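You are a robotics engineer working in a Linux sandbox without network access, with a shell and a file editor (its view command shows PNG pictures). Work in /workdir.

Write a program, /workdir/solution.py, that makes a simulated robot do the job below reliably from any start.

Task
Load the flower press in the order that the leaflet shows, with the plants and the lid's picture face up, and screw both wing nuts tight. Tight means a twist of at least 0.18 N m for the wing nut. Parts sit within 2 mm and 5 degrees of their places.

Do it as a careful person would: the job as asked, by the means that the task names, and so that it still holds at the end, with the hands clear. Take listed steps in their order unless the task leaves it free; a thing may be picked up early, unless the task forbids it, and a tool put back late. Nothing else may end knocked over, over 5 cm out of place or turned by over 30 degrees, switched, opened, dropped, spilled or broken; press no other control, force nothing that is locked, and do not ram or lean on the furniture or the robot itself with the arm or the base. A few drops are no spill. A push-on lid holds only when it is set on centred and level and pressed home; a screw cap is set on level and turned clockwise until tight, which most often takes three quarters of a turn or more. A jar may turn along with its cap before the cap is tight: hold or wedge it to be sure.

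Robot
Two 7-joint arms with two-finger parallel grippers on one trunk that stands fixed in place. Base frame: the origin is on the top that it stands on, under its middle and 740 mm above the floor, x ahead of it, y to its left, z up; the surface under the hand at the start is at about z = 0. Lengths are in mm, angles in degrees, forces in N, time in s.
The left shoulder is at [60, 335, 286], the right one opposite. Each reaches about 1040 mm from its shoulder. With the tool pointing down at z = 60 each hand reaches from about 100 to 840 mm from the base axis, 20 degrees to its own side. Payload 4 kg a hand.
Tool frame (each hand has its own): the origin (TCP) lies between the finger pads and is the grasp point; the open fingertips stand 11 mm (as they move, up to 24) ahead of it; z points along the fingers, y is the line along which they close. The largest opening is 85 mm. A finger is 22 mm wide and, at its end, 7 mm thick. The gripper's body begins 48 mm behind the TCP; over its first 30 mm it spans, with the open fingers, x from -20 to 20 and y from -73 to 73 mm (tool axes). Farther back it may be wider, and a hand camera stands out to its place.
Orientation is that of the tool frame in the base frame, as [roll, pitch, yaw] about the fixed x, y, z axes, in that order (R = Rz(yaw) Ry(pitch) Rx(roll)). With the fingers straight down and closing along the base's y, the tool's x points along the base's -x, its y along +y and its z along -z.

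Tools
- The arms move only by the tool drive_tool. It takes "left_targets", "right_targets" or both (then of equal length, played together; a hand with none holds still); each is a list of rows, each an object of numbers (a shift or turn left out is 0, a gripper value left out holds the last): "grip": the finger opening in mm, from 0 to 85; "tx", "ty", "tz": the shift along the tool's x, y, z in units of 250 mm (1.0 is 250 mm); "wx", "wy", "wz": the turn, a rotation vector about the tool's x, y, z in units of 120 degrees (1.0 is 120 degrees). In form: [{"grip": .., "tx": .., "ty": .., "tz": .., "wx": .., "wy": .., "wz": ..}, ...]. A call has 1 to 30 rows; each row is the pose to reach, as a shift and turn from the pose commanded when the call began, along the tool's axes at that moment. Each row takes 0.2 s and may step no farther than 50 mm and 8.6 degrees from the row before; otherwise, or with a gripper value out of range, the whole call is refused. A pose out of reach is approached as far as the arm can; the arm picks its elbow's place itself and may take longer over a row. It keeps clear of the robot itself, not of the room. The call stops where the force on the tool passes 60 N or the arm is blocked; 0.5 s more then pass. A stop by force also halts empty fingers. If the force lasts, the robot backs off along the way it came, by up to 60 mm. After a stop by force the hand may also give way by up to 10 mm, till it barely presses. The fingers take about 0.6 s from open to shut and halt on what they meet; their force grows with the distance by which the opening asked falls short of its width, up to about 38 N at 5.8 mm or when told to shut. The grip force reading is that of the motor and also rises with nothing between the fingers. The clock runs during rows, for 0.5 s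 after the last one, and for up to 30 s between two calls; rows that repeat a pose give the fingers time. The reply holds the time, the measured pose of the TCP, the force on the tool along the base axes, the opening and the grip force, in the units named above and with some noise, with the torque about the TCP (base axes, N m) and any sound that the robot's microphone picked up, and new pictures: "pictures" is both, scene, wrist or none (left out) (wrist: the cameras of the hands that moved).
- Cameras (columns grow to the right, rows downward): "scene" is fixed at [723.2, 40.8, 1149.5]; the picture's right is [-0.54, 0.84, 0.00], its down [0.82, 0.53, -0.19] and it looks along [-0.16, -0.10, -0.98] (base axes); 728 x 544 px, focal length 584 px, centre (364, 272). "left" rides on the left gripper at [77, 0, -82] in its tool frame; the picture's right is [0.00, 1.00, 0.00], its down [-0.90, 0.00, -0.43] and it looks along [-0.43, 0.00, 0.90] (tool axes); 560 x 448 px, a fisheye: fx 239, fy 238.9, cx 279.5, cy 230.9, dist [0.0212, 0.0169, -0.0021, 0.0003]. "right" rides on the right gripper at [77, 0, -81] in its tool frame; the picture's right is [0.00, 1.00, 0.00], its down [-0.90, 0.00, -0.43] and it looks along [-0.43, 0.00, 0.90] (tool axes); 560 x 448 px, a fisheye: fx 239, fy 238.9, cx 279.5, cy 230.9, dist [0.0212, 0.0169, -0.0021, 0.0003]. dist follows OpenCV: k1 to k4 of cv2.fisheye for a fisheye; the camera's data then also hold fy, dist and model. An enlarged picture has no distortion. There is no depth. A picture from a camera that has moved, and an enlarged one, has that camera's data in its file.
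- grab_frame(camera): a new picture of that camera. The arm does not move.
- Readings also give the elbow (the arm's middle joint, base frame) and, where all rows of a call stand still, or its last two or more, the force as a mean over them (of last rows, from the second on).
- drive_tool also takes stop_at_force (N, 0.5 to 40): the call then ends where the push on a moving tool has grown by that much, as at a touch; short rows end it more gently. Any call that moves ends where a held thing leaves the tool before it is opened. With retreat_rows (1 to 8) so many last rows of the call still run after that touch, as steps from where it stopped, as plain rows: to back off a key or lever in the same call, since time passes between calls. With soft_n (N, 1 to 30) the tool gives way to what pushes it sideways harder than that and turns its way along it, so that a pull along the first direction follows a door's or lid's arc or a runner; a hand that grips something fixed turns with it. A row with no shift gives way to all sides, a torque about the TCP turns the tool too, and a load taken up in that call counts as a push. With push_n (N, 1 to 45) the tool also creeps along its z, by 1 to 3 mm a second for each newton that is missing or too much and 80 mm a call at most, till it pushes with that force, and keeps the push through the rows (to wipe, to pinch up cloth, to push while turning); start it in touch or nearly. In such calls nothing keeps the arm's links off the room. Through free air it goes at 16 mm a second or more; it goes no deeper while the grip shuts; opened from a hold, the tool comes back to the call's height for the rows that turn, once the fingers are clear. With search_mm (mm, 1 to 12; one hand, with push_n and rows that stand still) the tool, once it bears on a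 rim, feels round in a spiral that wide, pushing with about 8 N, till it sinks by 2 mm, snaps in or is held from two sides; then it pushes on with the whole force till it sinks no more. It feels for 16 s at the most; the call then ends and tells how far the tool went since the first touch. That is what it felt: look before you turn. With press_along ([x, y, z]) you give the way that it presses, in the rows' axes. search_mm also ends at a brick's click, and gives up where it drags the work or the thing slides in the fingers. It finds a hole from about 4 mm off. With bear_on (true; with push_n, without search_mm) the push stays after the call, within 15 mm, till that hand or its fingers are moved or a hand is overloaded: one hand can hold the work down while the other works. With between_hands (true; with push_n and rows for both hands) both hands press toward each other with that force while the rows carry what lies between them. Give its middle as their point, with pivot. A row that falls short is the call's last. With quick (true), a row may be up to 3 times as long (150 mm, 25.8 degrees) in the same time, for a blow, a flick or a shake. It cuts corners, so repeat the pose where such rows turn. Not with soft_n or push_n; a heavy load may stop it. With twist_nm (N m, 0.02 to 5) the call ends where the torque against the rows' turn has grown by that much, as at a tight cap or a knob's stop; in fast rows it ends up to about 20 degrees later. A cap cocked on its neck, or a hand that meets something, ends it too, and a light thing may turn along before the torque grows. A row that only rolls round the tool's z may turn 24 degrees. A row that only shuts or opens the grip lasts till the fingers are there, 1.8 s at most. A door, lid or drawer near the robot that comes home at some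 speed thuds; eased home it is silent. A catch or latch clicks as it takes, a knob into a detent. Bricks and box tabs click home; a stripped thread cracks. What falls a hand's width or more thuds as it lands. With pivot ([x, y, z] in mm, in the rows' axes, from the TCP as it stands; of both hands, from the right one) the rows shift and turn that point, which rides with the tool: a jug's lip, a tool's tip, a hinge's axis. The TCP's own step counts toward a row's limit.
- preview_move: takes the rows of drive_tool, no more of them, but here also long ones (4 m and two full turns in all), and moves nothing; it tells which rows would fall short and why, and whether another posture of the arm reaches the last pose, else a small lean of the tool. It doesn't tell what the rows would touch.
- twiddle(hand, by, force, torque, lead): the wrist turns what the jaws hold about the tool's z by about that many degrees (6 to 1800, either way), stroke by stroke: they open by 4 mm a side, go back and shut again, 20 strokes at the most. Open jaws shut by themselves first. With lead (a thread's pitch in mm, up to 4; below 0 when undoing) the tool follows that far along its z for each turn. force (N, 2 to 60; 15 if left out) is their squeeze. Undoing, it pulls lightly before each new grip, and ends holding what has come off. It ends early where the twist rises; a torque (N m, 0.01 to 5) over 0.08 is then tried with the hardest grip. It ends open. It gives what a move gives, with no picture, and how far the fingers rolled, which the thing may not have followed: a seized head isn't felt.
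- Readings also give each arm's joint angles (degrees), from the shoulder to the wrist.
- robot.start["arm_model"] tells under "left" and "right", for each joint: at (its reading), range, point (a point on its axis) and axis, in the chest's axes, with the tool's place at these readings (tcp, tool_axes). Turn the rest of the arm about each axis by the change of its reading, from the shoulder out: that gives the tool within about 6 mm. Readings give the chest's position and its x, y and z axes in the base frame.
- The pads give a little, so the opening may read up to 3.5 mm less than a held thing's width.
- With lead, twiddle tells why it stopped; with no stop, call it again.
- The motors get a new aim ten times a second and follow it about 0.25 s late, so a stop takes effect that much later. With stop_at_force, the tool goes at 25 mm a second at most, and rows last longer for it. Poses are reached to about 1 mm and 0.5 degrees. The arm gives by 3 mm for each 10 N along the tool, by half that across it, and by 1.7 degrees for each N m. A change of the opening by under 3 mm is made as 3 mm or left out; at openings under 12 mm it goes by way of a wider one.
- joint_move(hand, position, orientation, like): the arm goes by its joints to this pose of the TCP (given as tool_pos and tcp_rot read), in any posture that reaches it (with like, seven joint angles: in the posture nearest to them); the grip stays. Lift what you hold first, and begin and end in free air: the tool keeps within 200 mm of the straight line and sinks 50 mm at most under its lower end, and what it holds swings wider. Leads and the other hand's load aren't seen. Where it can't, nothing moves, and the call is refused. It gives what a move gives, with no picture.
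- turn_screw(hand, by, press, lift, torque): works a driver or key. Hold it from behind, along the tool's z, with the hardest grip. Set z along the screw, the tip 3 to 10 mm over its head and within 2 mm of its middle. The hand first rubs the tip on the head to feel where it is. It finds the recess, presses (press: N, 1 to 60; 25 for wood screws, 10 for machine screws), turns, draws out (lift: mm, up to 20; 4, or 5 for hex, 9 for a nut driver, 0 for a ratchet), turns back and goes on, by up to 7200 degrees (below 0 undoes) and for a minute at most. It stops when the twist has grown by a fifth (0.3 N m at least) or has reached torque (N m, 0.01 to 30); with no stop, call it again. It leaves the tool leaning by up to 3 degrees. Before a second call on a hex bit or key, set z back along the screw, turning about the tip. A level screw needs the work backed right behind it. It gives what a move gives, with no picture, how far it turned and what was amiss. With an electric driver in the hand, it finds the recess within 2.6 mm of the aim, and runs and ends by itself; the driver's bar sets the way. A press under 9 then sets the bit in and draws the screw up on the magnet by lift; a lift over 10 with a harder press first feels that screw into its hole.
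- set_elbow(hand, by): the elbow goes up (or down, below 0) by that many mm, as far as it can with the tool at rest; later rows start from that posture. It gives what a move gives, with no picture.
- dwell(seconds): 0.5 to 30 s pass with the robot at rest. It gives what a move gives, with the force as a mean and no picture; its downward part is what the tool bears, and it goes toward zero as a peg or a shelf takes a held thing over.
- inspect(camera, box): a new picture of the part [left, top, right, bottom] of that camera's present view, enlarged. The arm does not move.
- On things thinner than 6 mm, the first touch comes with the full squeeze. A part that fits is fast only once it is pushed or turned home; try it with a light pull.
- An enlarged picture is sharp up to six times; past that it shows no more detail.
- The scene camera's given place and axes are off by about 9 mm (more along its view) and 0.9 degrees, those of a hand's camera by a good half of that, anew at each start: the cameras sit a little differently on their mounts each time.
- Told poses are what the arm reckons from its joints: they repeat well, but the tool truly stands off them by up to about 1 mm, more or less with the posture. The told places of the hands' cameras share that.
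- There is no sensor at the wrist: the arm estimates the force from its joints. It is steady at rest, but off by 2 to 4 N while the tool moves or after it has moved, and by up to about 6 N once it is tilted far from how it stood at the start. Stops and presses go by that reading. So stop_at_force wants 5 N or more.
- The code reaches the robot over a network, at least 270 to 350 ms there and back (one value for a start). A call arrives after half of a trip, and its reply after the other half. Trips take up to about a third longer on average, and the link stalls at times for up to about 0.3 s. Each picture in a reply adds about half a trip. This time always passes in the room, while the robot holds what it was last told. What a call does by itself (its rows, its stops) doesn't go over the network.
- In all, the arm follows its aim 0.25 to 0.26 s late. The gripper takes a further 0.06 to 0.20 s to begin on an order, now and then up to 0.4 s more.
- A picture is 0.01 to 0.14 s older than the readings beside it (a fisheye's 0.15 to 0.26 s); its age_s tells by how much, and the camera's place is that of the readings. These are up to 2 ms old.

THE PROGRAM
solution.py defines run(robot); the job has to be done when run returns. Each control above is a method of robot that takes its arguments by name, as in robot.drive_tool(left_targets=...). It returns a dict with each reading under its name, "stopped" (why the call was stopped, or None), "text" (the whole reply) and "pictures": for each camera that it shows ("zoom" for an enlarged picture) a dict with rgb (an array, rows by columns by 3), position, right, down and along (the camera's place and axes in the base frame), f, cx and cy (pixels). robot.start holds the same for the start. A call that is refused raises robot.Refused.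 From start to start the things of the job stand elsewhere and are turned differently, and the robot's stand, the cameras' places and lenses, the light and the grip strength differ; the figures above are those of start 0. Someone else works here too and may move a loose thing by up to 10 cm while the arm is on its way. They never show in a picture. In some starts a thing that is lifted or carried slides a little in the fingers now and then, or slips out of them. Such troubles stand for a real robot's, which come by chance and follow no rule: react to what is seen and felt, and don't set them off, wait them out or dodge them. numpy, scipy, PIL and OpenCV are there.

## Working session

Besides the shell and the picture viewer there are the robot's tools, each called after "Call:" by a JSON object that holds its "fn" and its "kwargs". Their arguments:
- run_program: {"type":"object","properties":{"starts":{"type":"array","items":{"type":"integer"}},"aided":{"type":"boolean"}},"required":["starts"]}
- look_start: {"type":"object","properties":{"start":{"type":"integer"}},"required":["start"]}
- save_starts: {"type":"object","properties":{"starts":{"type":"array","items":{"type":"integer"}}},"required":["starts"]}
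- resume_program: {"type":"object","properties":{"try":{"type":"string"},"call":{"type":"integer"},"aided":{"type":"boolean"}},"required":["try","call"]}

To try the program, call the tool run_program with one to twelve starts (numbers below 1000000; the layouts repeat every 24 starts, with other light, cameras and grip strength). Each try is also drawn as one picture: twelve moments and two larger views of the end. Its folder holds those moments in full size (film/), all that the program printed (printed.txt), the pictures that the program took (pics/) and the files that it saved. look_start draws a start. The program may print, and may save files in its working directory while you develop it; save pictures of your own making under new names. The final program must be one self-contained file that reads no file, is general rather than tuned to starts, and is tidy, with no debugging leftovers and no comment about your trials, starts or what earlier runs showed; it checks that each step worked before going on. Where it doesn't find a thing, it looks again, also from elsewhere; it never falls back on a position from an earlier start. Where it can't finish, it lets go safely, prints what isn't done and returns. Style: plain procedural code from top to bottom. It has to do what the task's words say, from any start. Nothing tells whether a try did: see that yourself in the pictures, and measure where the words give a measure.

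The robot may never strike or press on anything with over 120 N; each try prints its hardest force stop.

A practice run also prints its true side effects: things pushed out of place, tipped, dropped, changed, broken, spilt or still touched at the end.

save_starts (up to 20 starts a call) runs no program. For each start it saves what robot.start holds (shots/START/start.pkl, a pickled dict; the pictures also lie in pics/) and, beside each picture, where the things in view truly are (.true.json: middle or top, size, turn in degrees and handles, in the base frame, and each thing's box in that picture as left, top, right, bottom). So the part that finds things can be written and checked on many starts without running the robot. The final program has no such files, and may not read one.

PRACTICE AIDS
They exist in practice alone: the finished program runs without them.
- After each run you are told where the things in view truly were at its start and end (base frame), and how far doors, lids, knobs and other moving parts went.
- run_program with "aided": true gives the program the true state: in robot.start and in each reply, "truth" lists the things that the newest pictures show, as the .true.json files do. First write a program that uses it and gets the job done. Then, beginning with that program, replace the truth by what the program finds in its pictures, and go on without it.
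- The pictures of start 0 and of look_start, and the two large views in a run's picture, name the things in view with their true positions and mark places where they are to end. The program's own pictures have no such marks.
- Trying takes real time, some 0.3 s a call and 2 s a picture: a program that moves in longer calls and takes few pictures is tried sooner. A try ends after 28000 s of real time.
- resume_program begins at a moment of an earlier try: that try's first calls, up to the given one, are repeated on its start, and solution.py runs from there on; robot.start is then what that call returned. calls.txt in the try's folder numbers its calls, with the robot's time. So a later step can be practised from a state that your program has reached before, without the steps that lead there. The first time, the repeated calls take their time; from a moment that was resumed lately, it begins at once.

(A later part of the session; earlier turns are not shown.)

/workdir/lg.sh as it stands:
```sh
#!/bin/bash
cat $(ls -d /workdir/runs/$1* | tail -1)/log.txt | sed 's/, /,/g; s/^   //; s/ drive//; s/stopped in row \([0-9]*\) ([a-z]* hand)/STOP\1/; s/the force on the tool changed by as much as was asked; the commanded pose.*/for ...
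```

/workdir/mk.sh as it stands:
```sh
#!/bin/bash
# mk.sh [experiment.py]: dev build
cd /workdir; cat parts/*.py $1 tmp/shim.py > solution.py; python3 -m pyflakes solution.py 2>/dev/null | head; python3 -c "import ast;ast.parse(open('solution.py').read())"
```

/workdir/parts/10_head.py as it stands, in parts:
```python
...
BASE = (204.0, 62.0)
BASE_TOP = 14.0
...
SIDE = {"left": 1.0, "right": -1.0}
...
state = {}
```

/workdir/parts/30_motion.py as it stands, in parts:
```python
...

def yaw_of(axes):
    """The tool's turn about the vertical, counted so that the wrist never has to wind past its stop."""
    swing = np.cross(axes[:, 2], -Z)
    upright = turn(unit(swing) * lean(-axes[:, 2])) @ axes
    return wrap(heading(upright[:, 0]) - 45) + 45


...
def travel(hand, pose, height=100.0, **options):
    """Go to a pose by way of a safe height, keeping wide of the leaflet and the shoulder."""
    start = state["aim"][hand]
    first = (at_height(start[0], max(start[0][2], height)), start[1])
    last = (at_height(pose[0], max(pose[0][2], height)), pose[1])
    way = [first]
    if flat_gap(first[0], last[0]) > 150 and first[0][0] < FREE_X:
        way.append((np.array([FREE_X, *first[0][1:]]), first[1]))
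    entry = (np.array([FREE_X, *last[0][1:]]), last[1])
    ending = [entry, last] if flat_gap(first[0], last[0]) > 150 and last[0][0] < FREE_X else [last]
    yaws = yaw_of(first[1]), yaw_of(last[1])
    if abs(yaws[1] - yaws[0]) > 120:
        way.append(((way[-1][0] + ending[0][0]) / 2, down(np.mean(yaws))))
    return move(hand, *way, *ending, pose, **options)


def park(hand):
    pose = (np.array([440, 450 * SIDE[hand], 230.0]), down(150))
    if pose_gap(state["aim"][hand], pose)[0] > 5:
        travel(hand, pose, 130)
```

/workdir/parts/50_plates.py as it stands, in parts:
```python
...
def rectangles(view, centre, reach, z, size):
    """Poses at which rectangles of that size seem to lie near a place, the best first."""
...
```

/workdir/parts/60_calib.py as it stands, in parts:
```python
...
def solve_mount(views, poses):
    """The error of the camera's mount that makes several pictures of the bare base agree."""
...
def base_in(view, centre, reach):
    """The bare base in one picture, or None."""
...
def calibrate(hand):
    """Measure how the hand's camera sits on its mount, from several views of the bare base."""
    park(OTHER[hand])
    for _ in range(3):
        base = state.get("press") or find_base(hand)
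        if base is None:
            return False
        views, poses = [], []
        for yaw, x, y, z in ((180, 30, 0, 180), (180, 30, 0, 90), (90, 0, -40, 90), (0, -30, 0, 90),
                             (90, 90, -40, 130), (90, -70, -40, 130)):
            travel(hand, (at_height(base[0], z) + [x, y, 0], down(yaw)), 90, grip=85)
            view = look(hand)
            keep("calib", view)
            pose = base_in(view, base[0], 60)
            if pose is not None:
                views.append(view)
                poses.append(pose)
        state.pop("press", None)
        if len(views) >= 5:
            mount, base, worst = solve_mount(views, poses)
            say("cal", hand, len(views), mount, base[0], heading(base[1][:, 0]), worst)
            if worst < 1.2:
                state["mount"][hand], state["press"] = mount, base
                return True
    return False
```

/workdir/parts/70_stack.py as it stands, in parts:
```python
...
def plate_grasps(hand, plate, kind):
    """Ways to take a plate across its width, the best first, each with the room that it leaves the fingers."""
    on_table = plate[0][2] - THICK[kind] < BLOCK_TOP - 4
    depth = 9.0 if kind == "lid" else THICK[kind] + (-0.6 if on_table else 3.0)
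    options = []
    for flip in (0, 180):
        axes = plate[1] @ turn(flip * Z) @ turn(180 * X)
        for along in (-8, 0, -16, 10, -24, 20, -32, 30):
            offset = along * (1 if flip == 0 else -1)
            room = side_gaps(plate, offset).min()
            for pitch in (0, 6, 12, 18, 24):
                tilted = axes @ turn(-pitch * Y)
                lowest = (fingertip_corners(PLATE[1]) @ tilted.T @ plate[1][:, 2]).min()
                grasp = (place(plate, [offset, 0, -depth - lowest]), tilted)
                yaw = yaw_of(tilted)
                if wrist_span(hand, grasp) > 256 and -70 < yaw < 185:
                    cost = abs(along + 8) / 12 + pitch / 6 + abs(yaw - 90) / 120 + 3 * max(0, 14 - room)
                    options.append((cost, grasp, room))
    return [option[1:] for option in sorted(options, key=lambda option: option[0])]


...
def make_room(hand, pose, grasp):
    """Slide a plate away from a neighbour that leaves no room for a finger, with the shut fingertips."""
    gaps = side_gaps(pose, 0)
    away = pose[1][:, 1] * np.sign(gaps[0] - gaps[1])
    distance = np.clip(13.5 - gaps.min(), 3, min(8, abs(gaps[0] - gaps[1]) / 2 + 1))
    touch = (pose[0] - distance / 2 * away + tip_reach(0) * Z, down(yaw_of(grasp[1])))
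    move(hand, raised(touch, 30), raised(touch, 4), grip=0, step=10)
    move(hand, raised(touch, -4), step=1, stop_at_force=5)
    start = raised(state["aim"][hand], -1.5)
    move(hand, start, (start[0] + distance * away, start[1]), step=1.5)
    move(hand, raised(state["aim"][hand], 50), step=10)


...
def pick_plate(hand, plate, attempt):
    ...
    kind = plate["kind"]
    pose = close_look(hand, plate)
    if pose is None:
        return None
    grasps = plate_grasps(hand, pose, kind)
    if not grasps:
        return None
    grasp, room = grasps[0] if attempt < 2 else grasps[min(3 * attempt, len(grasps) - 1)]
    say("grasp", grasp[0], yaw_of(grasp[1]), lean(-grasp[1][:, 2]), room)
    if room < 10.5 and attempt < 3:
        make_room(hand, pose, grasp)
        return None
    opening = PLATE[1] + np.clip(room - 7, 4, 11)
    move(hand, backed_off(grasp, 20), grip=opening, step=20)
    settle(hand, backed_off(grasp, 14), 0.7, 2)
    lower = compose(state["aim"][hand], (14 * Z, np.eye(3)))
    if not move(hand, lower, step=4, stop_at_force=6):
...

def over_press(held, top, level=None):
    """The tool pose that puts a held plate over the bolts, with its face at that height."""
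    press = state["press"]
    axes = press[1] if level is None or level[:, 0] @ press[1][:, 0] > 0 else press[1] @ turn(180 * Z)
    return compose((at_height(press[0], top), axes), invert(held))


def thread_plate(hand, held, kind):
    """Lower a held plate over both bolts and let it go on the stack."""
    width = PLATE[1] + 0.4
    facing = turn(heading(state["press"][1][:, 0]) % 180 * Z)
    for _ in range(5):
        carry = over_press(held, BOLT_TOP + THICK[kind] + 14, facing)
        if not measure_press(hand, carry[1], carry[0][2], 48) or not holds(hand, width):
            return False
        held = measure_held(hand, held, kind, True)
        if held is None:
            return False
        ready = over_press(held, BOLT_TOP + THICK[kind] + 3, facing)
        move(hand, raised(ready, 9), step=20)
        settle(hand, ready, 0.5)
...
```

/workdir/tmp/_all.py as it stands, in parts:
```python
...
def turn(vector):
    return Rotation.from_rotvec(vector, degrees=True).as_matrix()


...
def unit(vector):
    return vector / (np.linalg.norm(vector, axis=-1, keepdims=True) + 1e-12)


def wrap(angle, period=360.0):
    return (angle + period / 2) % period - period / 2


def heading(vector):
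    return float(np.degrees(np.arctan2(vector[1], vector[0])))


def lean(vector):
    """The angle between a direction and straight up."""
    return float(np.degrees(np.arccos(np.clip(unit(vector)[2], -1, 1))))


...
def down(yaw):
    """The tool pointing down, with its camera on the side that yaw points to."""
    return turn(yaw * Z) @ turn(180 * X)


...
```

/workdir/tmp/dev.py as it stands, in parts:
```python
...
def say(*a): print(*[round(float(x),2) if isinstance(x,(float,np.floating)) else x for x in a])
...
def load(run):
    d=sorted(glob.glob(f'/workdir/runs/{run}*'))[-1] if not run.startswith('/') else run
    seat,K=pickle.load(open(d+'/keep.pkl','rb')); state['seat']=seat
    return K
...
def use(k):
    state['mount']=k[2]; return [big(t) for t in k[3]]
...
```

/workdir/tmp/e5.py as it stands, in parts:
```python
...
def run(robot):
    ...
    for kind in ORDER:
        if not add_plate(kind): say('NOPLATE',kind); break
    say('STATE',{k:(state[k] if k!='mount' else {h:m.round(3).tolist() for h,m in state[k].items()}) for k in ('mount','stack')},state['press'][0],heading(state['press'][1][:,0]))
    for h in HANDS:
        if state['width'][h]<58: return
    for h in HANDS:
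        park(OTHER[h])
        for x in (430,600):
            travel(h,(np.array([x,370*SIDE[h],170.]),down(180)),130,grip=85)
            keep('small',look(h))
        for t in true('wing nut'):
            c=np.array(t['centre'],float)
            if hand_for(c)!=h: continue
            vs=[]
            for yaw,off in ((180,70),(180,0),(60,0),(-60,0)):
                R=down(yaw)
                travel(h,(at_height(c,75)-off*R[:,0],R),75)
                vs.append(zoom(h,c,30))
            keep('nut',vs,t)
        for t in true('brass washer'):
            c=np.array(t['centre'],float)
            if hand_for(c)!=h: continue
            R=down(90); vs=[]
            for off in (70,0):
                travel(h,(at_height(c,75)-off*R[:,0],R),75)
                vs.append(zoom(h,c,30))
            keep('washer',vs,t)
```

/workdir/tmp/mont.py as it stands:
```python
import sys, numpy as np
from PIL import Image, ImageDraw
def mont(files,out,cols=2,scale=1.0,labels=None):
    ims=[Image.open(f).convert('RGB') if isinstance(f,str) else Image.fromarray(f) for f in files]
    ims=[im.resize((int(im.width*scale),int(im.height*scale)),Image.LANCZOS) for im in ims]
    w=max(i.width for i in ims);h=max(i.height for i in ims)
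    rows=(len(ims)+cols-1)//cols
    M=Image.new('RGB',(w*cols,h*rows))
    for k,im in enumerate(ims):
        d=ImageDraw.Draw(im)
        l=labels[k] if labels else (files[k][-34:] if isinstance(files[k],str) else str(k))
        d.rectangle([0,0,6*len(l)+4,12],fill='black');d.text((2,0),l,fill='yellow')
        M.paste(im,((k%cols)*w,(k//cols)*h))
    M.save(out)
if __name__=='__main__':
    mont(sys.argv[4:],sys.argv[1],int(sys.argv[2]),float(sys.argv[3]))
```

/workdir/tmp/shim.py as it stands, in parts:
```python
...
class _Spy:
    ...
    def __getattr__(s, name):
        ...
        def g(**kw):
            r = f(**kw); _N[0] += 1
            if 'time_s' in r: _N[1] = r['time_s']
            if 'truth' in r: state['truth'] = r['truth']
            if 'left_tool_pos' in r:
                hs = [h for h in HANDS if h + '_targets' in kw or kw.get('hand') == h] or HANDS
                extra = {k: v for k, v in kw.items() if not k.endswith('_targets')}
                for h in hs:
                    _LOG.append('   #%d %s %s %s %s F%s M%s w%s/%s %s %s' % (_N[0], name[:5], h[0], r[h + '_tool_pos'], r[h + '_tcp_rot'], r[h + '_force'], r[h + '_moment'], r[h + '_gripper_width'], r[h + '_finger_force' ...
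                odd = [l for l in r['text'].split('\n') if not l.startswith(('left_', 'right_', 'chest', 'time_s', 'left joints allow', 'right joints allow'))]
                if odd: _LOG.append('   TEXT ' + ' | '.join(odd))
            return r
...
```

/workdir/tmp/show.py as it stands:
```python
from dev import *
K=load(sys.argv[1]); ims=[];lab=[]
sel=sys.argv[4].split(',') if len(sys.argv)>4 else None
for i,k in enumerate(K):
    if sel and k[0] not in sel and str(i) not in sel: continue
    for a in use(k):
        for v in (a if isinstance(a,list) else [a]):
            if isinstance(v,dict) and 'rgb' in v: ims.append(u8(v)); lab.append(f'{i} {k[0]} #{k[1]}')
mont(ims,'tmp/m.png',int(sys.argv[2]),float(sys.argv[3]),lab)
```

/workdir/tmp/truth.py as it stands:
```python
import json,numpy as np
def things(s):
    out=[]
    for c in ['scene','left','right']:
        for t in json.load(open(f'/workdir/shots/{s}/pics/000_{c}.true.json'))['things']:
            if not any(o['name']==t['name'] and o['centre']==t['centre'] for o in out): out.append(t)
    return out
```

```bash
cd /workdir && ls runs/012* runs/012*/* | head -40; python3 - <<'E'
import pickle,numpy as np
np.set_printoptions(suppress=True,precision=3)
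s=pickle.load(open('shots/7/start.pkl','rb'))
for h in ('left','right'):
    m=s['arm_model'][h]
    print(h, type(m))
    if isinstance(m,dict):
        for k,v in m.items(): print(' ',k,v)
    else: print(m)
print(s['text'])
E
head -c 1500 runs/012*/calls.txt
```

```text
runs/012_start7/calls.txt
runs/012_start7/film.png
runs/012_start7/keep.pkl
runs/012_start7/log.txt
runs/012_start7/printed.txt
runs/012_start7/solution.py

runs/012_start7:
calls.txt
film
film.png
keep.pkl
log.txt
pics
printed.txt
solution.py

runs/012_start7/film:
00_0s.png
01_5s.png
02_11s.png
03_17s.png
04_25s.png
05_30s.png
06_30s.png
07_36s.png
08_44s.png
09_49s.png
10_55s.png
11_59s.png

runs/012_start7/pics:
000_left.json
000_left.png
000_right.json
000_right.png
000_scene.json
000_scene.png
004_left.json
004_left.png
left <class 'dict'>
  at [-13.66, 16.61, -43.58, 98.7, 12.18, 69.54, 146.96]
  range [[-175.0, 175.0], [-126.0, 126.0], [-175.0, 175.0], [2.0, 145.0], [-175.0, 175.0], [-117.0, 117.0], [-175.0, 175.0]]
  point [[60.0, 330.0, -128.3], [58.7, 335.2, 0.0], [115.7, 355.6, 201.6], [171.1, 364.3, 404.5], [331.8, 252.5, 332.9], [415.0, 198.3, 295.8], [414.9, 198.3, 128.4]]
  axis [[0.0, 0.0, -1.0], [-0.2362, 0.9717, 0.0], [0.2777, 0.0675, 0.9583], [0.4708, 0.8599, -0.197], [0.7857, -0.5103, -0.3497], [0.5449, 0.8385, 0.0006], [0.0002, 0.0006, -1.0]]
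  slides [False, False, False, False, False, False, False]
  tcp [414.9, 198.3, -13.7]
  tool_axes [[-1.0, -0.0004, -0.0002], [-0.0004, 1.0, 0.0006], [0.0002, 0.0006, -1.0]]
right <class 'dict'>
  at [9.19, 20.9, -29.45, 80.26, 10.2, 81.5, 141.47]
  range [[-175.0, 175.0], [-126.0, 126.0], [-175.0, 175.0], [2.0, 145.0], [-175.0, 175.0], [-117.0, 117.0], [-175.0, 175.0]]
  point [[60.0, -330.0, -128.3], [60.9, -335.3, 0.0], [136.0, -329.6, 196.6], [206.3, -312.6, 394.2], [363.7, -179.2, 364.5], [445.6, -113.8, 348.8], [445.4, -113.7, 181.4]]
  axis [[0.0, 0.0, 1.0], [-0.1597, 0.9872, 0.0], [-0.3521, -0.057, -0.9342], [-0.5925, 0.7862, 0.1754], [-0.7737, -0.6161, 0.1481], [-0.6229, 0.7823, 0.0003], [0.0004, 0.0, 1.0]]
  slides [False, False, False, False, False, False, False]
  tcp [445.3, -113.6, 39.3]
  tool_axes [[-1.0, 0.0001, 0.0004], [0.0001, 1.0, 0.0], [-0.0004, 0.0, -1.0]]
time_s: 0.0
left_tool_pos: [414.9, 198.4, 272.1]
left_tcp_rot: [-180.0, 0.0, 180.0]
left_force: [0.0, 0.0, 0.0]
left_moment: [0.0, 0.0, 0.0]
left_gripper_width: 85.1
left_finger_force: 0.0
left_joint angles: [-13.7, 16.6, -43.6, 98.7, 12.2, 69.5, 147.0]
left_elbow: [170.9, 364.1, 690.0]
right_tool_pos: [445.3, -113.5, 325.1]
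right_tcp_rot: [180.0, 0.0, 180.0]
right_force: [0.0, 0.0, 0.0]
right_moment: [0.0, 0.0, 0.0]
right_gripper_width: 85.1
right_finger_force: 0.0
right_joint angles: [9.2, 20.9, -29.5, 80.3, 10.2, 81.5, 141.5]
right_elbow: [206.0, -313.0, 679.9]
chest position: [-0.0, 0.0, 285.8]
chest axes: [[1.0, 0.0, 0.0], [0.0, 1.0, 0.0], [0.0, 0.0, 1.0]]
1 2.9 s drive_tool
2 5.3 s drive_tool
3 5.7 s grab_frame
4 7.9 s drive_tool
5 8.2 s grab_frame
6 10.2 s drive_tool
7 10.5 s grab_frame
8 14.5 s drive_tool
9 14.8 s grab_frame
10 16.9 s drive_tool
11 17.2 s grab_frame
12 18.8 s drive_tool
13 19.1 s grab_frame
14 21.0 s drive_tool
15 21.3 s grab_frame
16 25.0 s drive_tool
17 25.4 s grab_frame
18 27.5 s drive_tool
19 27.9 s grab_frame
20 29.8 s drive_tool
21 30.2 s grab_frame
22 33.9 s drive_tool
23 34.3 s grab_frame
24 35.9 s drive_tool
25 36.3 s grab_frame
26 37.8 s drive_tool
27 38.1 s grab_frame
28 39.8 s drive_tool
29 40.1 s grab_frame
30 43.9 s drive_tool
31 44.2 s grab_frame
32 46.3 s drive_tool
33 46.6 s grab_frame
34 48.6 s drive_tool
35 49.0 s grab_frame
36 52.8 s drive_tool
37 53.1 s grab_frame
38 54.8 s drive_tool
39 55.1 s grab_frame
40 56.4 s drive_tool
41 56.8 s grab_frame
42 58.7 s drive_tool
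43 59.0 s grab_frame
```

```bash
cd /workdir && python3 - <<'E'
import re
def sub(f,a,b,n=1):
    s=open(f).read(); assert a in s,(f,a); open(f,'w').write(s.replace(a,b) if n==0 else s.replace(a,b,n))
sub('parts/30_motion.py','''def yaw_of(axes):
    """The tool's turn about the vertical, counted so that the wrist never has to wind past its stop."""
    swing = np.cross(axes[:, 2], -Z)
    upright = turn(unit(swing) * lean(-axes[:, 2])) @ axes
    return wrap(heading(upright[:, 0]) - 45) + 45
''','''def facing(hand, yaw):
    """The tool pointing down; the arms mirror each other, so yaw counts from ahead toward the other arm."""
    return down(-SIDE[hand] * yaw)


def yaw_of(hand, axes):
    """The tool's turn about the vertical, counted so that the wrist never has to wind past its stop."""
    swing = np.cross(axes[:, 2], -Z)
    upright = turn(unit(swing) * lean(-axes[:, 2])) @ axes
    return wrap(-SIDE[hand] * heading(upright[:, 0]) - 30) + 30
''')
sub('parts/30_motion.py','yaw_of(first[1]), yaw_of(last[1])','yaw_of(hand, first[1]), yaw_of(hand, last[1])')
sub('parts/30_motion.py','down(np.mean(yaws))','facing(hand, np.mean(yaws))')
sub('parts/30_motion.py','down(150))','facing(hand, 110))')
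sub('parts/60_calib.py','[x, y, 0], down(yaw))','[x, -SIDE[hand] * y, 0], facing(hand, yaw))')
sub('parts/70_stack.py','yaw = yaw_of(tilted)','yaw = yaw_of(hand, tilted)')
sub('parts/70_stack.py','-70 < yaw < 185','-115 < yaw < 170')
sub('parts/70_stack.py','abs(yaw - 90) / 120','abs(yaw - 60) / 120')
sub('parts/70_stack.py','down(yaw_of(grasp[1])))','facing(hand, yaw_of(hand, grasp[1])))')
sub('parts/70_stack.py','grasp[0], yaw_of(grasp[1])','grasp[0], yaw_of(hand, grasp[1])')
sub('parts/70_stack.py','''    facing = turn(heading(state["press"][1][:, 0]) % 180 * Z)''','''    way = facing(hand, 90)[:, 0] * np.sign(held[1][0, 0])''')
sub('parts/70_stack.py','''def over_press(held, top, level=None):''','''def over_press(held, top, way):''')
sub('parts/70_stack.py','''press[1] if level is None or level[:, 0] @ press[1][:, 0] > 0 else''','''press[1] if way @ press[1][:, 0] > 0 else''')
sub('parts/70_stack.py',', facing)',', way)',0)
sub('tmp/shim.py',"""M%s w%s/%s %s %s' % (""","""M%s w%s/%s J%s %s %s' % (""")
sub('tmp/shim.py',"""r[h + '_finger_force'], extra""","""r[h + '_finger_force'], [int(round(a)) for a in r[h + '_joint angles']], extra""")
sub('tmp/e5.py',"for yaw,off in ((180,70),(180,0),(60,0),(-60,0)):\n                R=down(yaw)","for yaw,off in ((150,70),(150,0),(40,0),(-70,0)):\n                R=facing(h,yaw)")
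sub('tmp/e5.py',"R=down(90); vs","R=facing(h,90); vs")
sub('tmp/e5.py',"170.]),down(180))","170.]),facing(h,160))")
E
grep -n "down(" parts/*.py; ./mk.sh tmp/e5.py
```

```text
parts/20_geom.py:37:def down(yaw):
parts/30_motion.py:85:    return down(-SIDE[hand] * yaw)
parts/50_plates.py:96:    travel(hand, (np.array([x, y, 215.0]), down(180)), 130, grip=85)
parts/60_calib.py:36:        travel(hand, (np.array([x, y, 200.0]), down(180)), 130, grip=85)
```

Call:
{"fn": "run_program", "kwargs": {"starts": [7], "aided": true}}

```text
start 7: the program ran to its end; ended at 74 s after 43 calls; force stops 0; side effects: none; picture: runs/013_start7/film.png
truly, at the start (base frame, mm): flower press base middle [442.0, 71.0, 30.0], turned 108.0 degrees; corrugated card middle [422.0, -234.0, 20.0], turned 88.0 degrees; daisy sheet middle [586.0, -240.0, 20.0], turned 88.0 degrees; blotter middle [340.0, -232.0, 20.0], turned 88.0 degrees; corrugated card middle [578.0, 313.0, 20.0], turned 90.0 degrees; fern sheet middle [414.0, 313.0, 20.0], turned 90.0 degrees; blotter middle [496.0, 313.0, 20.0], turned 90.0 degrees; corrugated card middle [504.0, -237.0, 20.0], turned 88.0 degrees; press lid middle [253.0, 366.0, 17.0], turned -19.0 degrees; brass washer middle [544.0, -372.0, 20.0], turned 88.0 degrees; brass washer middle [540.0, 446.0, 20.0], turned 90.0 degrees; wing nut middle [469.0, -369.0, 19.0], turned 178.0 degrees; wing nut middle [387.0, 458.0, 15.0], turned -147.0 degrees; fern sheet board middle [455.0, 340.0, 11.0], turned 90.0 degrees; flower press leaflet middle [170.0, 32.0, 133.0], turned 90.0 degrees; daisy sheet board middle [462.0, -263.0, 11.0], turned 88.0 degrees
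truly, at the end (base frame, mm): flower press base middle [442.0, 71.0, 30.0], turned 108.0 degrees; corrugated card middle [422.0, -234.0, 20.0], turned 88.0 degrees; daisy sheet middle [586.0, -240.0, 20.0], turned 88.0 degrees; blotter middle [340.0, -232.0, 20.0], turned 88.0 degrees; corrugated card middle [578.0, 313.0, 20.0], turned 90.0 degrees; fern sheet middle [414.0, 313.0, 20.0], turned 90.0 degrees; blotter middle [496.0, 313.0, 20.0], turned 90.0 degrees; corrugated card middle [504.0, -237.0, 20.0], turned 88.0 degrees; press lid middle [253.0, 366.0, 17.0], turned -19.0 degrees; brass washer middle [544.0, -372.0, 20.0], turned 88.0 degrees; brass washer middle [540.0, 446.0, 20.0], turned 90.0 degrees; wing nut middle [469.0, -369.0, 19.0], turned 178.0 degrees; wing nut middle [387.0, 458.0, 15.0], turned -147.0 degrees; flower press leaflet middle [170.0, 32.0, 133.0], turned 90.0 degrees; fern sheet board middle [455.0, 340.0, 11.0], turned 90.0 degrees; daisy sheet board middle [462.0, -263.0, 11.0], turned 88.0 degrees
```

```bash
cd /workdir && ./lg.sh 013 170 | head -34;  python3 tmp/show.py 013 3 0.8 0,1,2,3,4,5
```

```text
#1 r [439.9,-451.0,230.0] [-179.9,0.1,110.0] F[1.3,0.5,-1.2] M[-0.25,0.3,-0.02] w85.1/0.0 J[-23,17,-6,101,2,62,125]  
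#2 l [500.1,-0.3,199.6] [179.9,0.0,180.0] F[-1.9,1.2,1.2] M[-0.19,-0.37,0.01] w85.1/0.1 J[18,43,-37,72,25,73,125]  
[3 5s]   base? [440.36  76.6   24.74] 0.99 1.0 0.27
#4 l [470.4,77.3,180.1] [-180.0,0.1,180.0] F[-1.6,0.6,0.6] M[-0.04,-0.33,-0.05] w85.1/0.1 J[8,36,-39,90,24,63,128]  
[5 8s]   base? [440.81  76.89  23.94] 1.0 1.0 0.25
#6 l [470.8,76.6,90.2] [179.9,0.0,180.0] F[-0.2,1.6,1.2] M[-0.23,-0.16,0.04] w85.1/0.0 J[10,43,-35,96,30,51,123]  
[7 10s]   base? [440.29  76.43  24.33] 0.97 0.97 0.32
#8 l [441.1,116.5,90.2] [180.0,-0.1,-90.0] F[-1.4,0.1,0.6] M[-0.06,-0.32,-0.01] w85.1/0.1 J[22,34,-10,106,8,41,53]  
#10 l [410.9,76.4,89.7] [179.7,0.1,0.2] F[-1.7,1.1,0.3] M[-0.07,-0.34,0.09] w85.1/0.0 J[45,33,14,107,-12,41,-24]  
#12 l [530.3,116.6,129.4] [-179.9,0.2,-90.2] F[-1.3,0.6,1.3] M[-0.07,-0.26,0.04] w85.1/0.1 J[19,38,-9,87,7,56,60]  
[13 22s]   base? [426.28  78.33   8.12] 0.83 1.0 0.32
#14 l [370.1,116.5,129.9] [-179.8,0.2,-90.2] F[0.4,1.0,-2.3] M[-0.08,-0.03,0.02] w85.1/0.0 J[26,24,-11,114,7,42,48]  
[15 25s]   base? [437.93  69.5   25.82] 0.95 1.0 0.35
#16 l [500.1,0.2,199.3] [-180.0,0.0,-179.9] F[-1.6,0.3,0.1] M[0.06,-0.24,0.03] w85.1/0.0 J[20,42,-33,72,22,72,127]  
[17 30s]   base? [440.59  76.76  24.69] 0.99 1.0 0.27
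#18 l [470.4,77.0,180.4] [-180.0,0.0,-179.8] F[-1.1,-1.4,0.1] M[0.3,-0.29,0.2] w85.1/0.0 J[10,35,-35,90,22,62,130]  
[19 32s]   base? [440.66  76.67  23.97] 1.0 1.0 0.25
#20 l [470.0,76.8,89.6] [179.9,0.0,-179.8] F[-1.1,0.2,-0.1] M[-0.01,-0.3,0.19] w85.1/0.0 J[13,42,-30,96,26,50,126]  
[21 35s]   base? [440.56  76.49  24.66] 0.97 0.97 0.33
#22 l [441.1,116.6,90.5] [179.9,-0.1,-90.1] F[-1.1,-0.6,-0.6] M[0.21,-0.27,0.08] w85.1/0.1 J[24,34,-7,106,6,41,56]  
#24 l [410.8,76.8,90.4] [179.8,0.1,-0.1] F[-1.2,0.4,-0.1] M[0.1,-0.22,0.03] w85.1/0.0 J[48,33,18,107,-15,42,-21]  
#26 l [531.2,117.8,129.7] [179.8,0.2,-89.9] F[-1.9,-0.1,0.7] M[0.14,-0.45,0.12] w85.1/0.0 J[21,38,-6,86,4,56,62]  
[27 47s]   base? [426.31  78.07   9.07] 0.8 1.0 0.32
#28 l [370.8,116.6,129.9] [179.9,0.2,-89.9] F[-1.8,-1.6,0.7] M[0.33,-0.41,0.11] w85.1/0.1 J[30,24,-6,114,4,42,52]  
[29 50s]   base? [437.88  69.11  25.78] 0.96 1.0 0.34
#30 l [500.2,0.0,199.7] [-180.0,0.0,180.0] F[-1.7,2.0,-0.6] M[-0.18,-0.29,-0.01] w85.1/0.2 J[22,41,-28,72,19,72,130]  
[31 54s]   base? [440.48  76.28  24.85] 1.0 1.0 0.27
#32 l [470.2,76.5,180.2] [-179.9,0.1,-179.9] F[-1.5,0.3,0.3] M[-0.03,-0.31,0.0] w85.1/0.0 J[13,34,-30,90,18,62,133]  
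[33 56s]   base? [440.47  76.88  23.99] 1.0 1.0 0.25
#34 l [470.2,76.4,89.1] [-180.0,0.0,-179.9] F[-1.1,0.7,0.2] M[-0.19,-0.27,0.09] w85.1/0.1 J[15,41,-27,96,23,49,128]  
[35 59s]   base? [440.32  76.6   24.67] 0.96 0.97 0.33
#36 l [440.4,116.4,90.2] [179.9,-0.2,-90.2] F[-0.7,-0.4,0.1] M[0.28,-0.2,0.14] w85.1/0.1 J[27,33,-3,106,2,41,59]  
#38 l [411.0,75.9,90.0] [180.0,0.2,0.1] F[-1.4,0.4,0.9] M[-0.01,-0.24,0.06] w85.1/0.2 J[51,34,22,107,-19,43,-18]  
#40 l [530.2,116.0,130.0] [-179.9,0.1,-90.1] F[-1.5,0.9,0.5] M[0.04,-0.37,0.02] w85.1/0.0 J[24,38,-1,87,1,55,65]  
```

View /workdir/tmp/m.png

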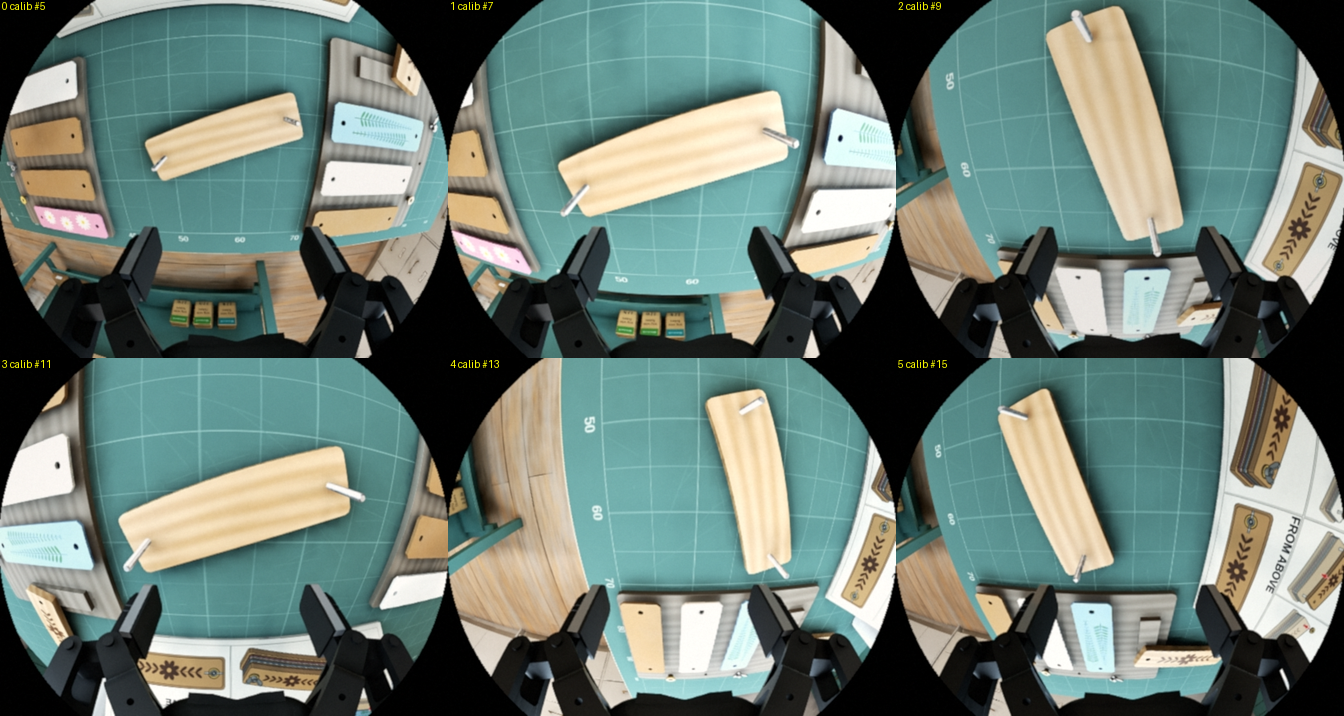

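```bash
cd /workdir && cat > tmp/ed.py <<'E'
def sub(f,a,b,n=1):
    f=f if '/' in f else __import__('glob').glob('/workdir/parts/'+f+'*')[0]
    s=open(f).read(); assert a in s,(f,a); open(f,'w').write(s.replace(a,b) if n==0 else s.replace(a,b,n))
E
python3 - <<'E'
import sys; sys.path.insert(0,'tmp')
from ed import sub
sub('60','''    for position, axes, _ in rectangles(view, centre, reach, BASE_TOP, BASE):
''','''    guesses = [guess for z in (0, -7, 7) for guess in rectangles(view, centre, reach, centre[2] + z, BASE)]
    for position, axes, _ in guesses:
''')
sub('60','abs(pose[0][2] - BASE_TOP) / 40','abs(pose[0][2] - centre[2]) / 60')
sub('60','np.array([x - 20, y, 0.0])','np.array([x - 20, y, BASE_TOP])')
sub('60','''        say("  base?", pose[0], support, alone, doubt)\n''','')
E
cat > tmp/t1.py <<'E'
from dev import *
import time
K=load('013')
c=np.array([440.4,76.6,24.7]);vs=[];ps=[]
for k in K[:6]:
    v=use(k)[0]; t=time.time(); p=base_in(v,c,60); print(p and p[0],time.time()-t); vs.append(v); ps.append(p)
print(solve_mount(vs,ps))
E
python3 tmp/t1.py; ./mk.sh tmp/e5.py
```

```text
[440.81  76.84  24.  ] 0.36017847061157227
[440.3   76.38  24.35] 0.37064027786254883
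[437.36  69.41  23.26] 0.3730940818786621
[444.13  66.43  24.04] 0.41521620750427246
[436.86  67.87  25.18] 0.38307809829711914
[437.99  69.53  25.74] 0.38727450370788574
(array([-4.21, -2.15, 10.74,  0.24, -0.35,  0.33]), (array([442.24,  71.54,  14.  ]), array([[-0.31, -0.95,  0.  ],
       [ 0.95, -0.31,  0.  ],
       [ 0.  ,  0.  ,  1.  ]])), np.float64(0.3747574575639143))
```

Call:
{"fn": "run_program", "kwargs": {"starts": [7], "aided": true}}

```text
start 7: the program ran to its end; ended at 342 s after 220 calls; force stops 0; side effects: none; picture: runs/014_start7/film.png
truly, at the start (base frame, mm): flower press base middle [442.0, 71.0, 30.0], turned 108.0 degrees; corrugated card middle [422.0, -234.0, 20.0], turned 88.0 degrees; daisy sheet middle [586.0, -240.0, 20.0], turned 88.0 degrees; blotter middle [340.0, -232.0, 20.0], turned 88.0 degrees; corrugated card middle [578.0, 313.0, 20.0], turned 90.0 degrees; fern sheet middle [414.0, 313.0, 20.0], turned 90.0 degrees; blotter middle [496.0, 313.0, 20.0], turned 90.0 degrees; corrugated card middle [504.0, -237.0, 20.0], turned 88.0 degrees; press lid middle [253.0, 366.0, 17.0], turned -19.0 degrees; brass washer middle [544.0, -372.0, 20.0], turned 88.0 degrees; brass washer middle [540.0, 446.0, 20.0], turned 90.0 degrees; wing nut middle [469.0, -369.0, 19.0], turned 178.0 degrees; wing nut middle [387.0, 458.0, 15.0], turned -147.0 degrees; fern sheet board middle [455.0, 340.0, 11.0], turned 90.0 degrees; flower press leaflet middle [170.0, 32.0, 133.0], turned 90.0 degrees; daisy sheet board middle [462.0, -263.0, 11.0], turned 88.0 degrees
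truly, at the end (base frame, mm): flower press base middle [444.0, 71.0, 30.0], turned 108.0 degrees; corrugated card middle [445.0, 72.0, 26.0], turned 108.0 degrees; daisy sheet middle [445.0, 71.0, 19.0], turned 108.0 degrees; blotter middle [445.0, 72.0, 22.0], turned 108.0 degrees; corrugated card middle [578.0, 313.0, 20.0], turned 90.0 degrees; fern sheet middle [414.0, 313.0, 20.0], turned 90.0 degrees; blotter middle [496.0, 313.0, 20.0], turned 90.0 degrees; corrugated card middle [445.0, 71.0, 16.0], turned 108.0 degrees; press lid middle [253.0, 366.0, 17.0], turned -19.0 degrees; brass washer middle [544.0, -372.0, 20.0], turned 88.0 degrees; brass washer middle [540.0, 446.0, 20.0], turned 90.0 degrees; wing nut middle [469.0, -369.0, 19.0], turned 178.0 degrees; wing nut middle [387.0, 458.0, 15.0], turned -147.0 degrees; daisy sheet board middle [462.0, -263.0, 11.0], turned 88.0 degrees; fern sheet board middle [455.0, 340.0, 11.0], turned 90.0 degrees
```

```bash
cd /workdir && ./lg.sh 014 150 | grep -v '^#' | grep -v cand | cut -c1-130
```

```text
[15 27s] cal left 6 [-4.13 -2.17 10.72  0.26 -0.39  0.36] [442.25  71.45  14.  ] 107.86 0.39
[28 54s] cal right 6 [-5.87 -2.25  4.05  0.28  0.34 -0.26] [442.68  70.87  14.  ] 108.4 0.41
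[31 57s] plate blotter [496.07 313.33  22.29] 89.89 0.75
[32 57s] plate card [577.86 312.8   22.48] 89.78 2.14
[36 66s] plate card [ 504.51 -237.01   22.4 ] 88.21 0.99
[37 66s] plate card [ 422.23 -233.87   22.32] 88.1 0.77
[38 66s] plate daisy [ 587.12 -239.85   20.88] 88.38 2.21
[39 66s] plate blotter [ 340.85 -231.36   21.28] 88.29 1.2
[42 72s] close card [ 504.3  -237.11   20.92] 88.18 0.56 1.0
[42 72s] grasp [ 504.18 -245.13   34.26] 88.18 0.56 29.89
[51 87s] bolt [ 0.76 -0.49  0.  ] 0.74
[53 90s] bolt [ 0.86 -0.34  0.  ] 0.72
[53 90s] spacing 164.11
[56 90s] held card [ 8.04  0.19 13.39] [-1.12 -0.24 -0.42] 1.0
[64 102s] held card [ 8.15 -0.05 13.08] [-1.07  0.18 -0.37] 0.98
[64 102s] ends [52.75 51.37]
[68 109s] seated card [-0.79 -0.04 -0.2 ] [ 0.98 -0.71 -0.23] 0.58
[71 112s] close daisy [ 586.42 -239.69   19.47] 88.15 0.18 1.0
[71 112s] grasp [ 586.11 -247.68   33.83] 88.15 0.18 40.0
[79 125s] bolt [0.33 0.22 0.  ] 0.74
[81 128s] bolt [0.64 0.04 0.  ] 0.71
[81 128s] spacing 163.73
[84 128s] held daisy [ 7.47  0.24 13.51] [-1.46 -0.14 -0.3 ] 1.0
[88 136s] held daisy [ 7.57 -0.05 13.27] [-1.63  0.03 -0.25] 0.99
[88 136s] ends [51.92 52.11]
[92 142s] seated daisy [-1.18 -1.31 -1.48] [ 1.31 -0.06  0.05] 1.0
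[95 146s] close blotter [ 340.58 -231.33   20.04] 88.12 0.94 1.0
[95 146s] grasp [ 340.09 -239.3    34.4 ] 88.13 0.94 31.24
[104 160s] bolt [0.47 0.04 0.  ] 0.76
[106 163s] bolt [0.45 0.21 0.  ] 0.74
[106 163s] spacing 164.16
[109 163s] held blotter [ 7.18  0.26 13.7 ] [ 0.51 -0.22 -0.19] 0.95
[117 176s] held blotter [ 7.3  -0.09 13.73] [-0.43 -0.26 -0.12] 0.97
[120 180s] bolt [-0.2   0.16  0.  ] 0.77
[122 183s] bolt [-0.18  0.05  0.  ] 0.73
[122 183s] spacing 163.89
[125 183s] held blotter [ 7.19  0.3  13.7 ] [ 0.48 -0.38 -0.19] 0.95
[129 190s] held blotter [ 7.24  0.06 13.6 ] [ 0.85 -0.34 -0.13] 0.96
[129 190s] ends [52.48 52.59]
[133 196s] seated blotter [ 1.53 -0.57  0.64] [0.54 0.1  0.13] 1.0
[136 200s] close card [ 422.47 -234.31   20.8 ] 88.16 0.98 1.0
[136 200s] grasp [ 421.99 -242.3    34.15] 88.16 0.98 40.0
[144 213s] bolt [0.57 0.19 0.  ] 0.75
[146 216s] bolt [0.46 0.05 0.  ] 0.76
[146 216s] spacing 163.9
[149 216s] held card [ 7.31  0.27 12.96] [-0.05 -0.14 -0.16] 0.98
[153 223s] held card [ 7.38 -0.02 12.41] [-0.22  1.61 -0.19] 0.97
[153 223s] ends [54.95 50.06]
[157 229s] seated card [ 1.75 -0.87 -0.99] [-0.02 -0.44 -0.03] 0.94
[169 253s] plate lid [252.02 367.89  25.22] 160.63 5.69
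[181 280s] NOPLATE fern
[181 280s] STATE {'mount': {'left': [-4.127,-2.175,10.723,0.259,-0.393,0.363],'right': [-5.872,-2.247,4.053,0.282,0.335,-0.263],'s
```

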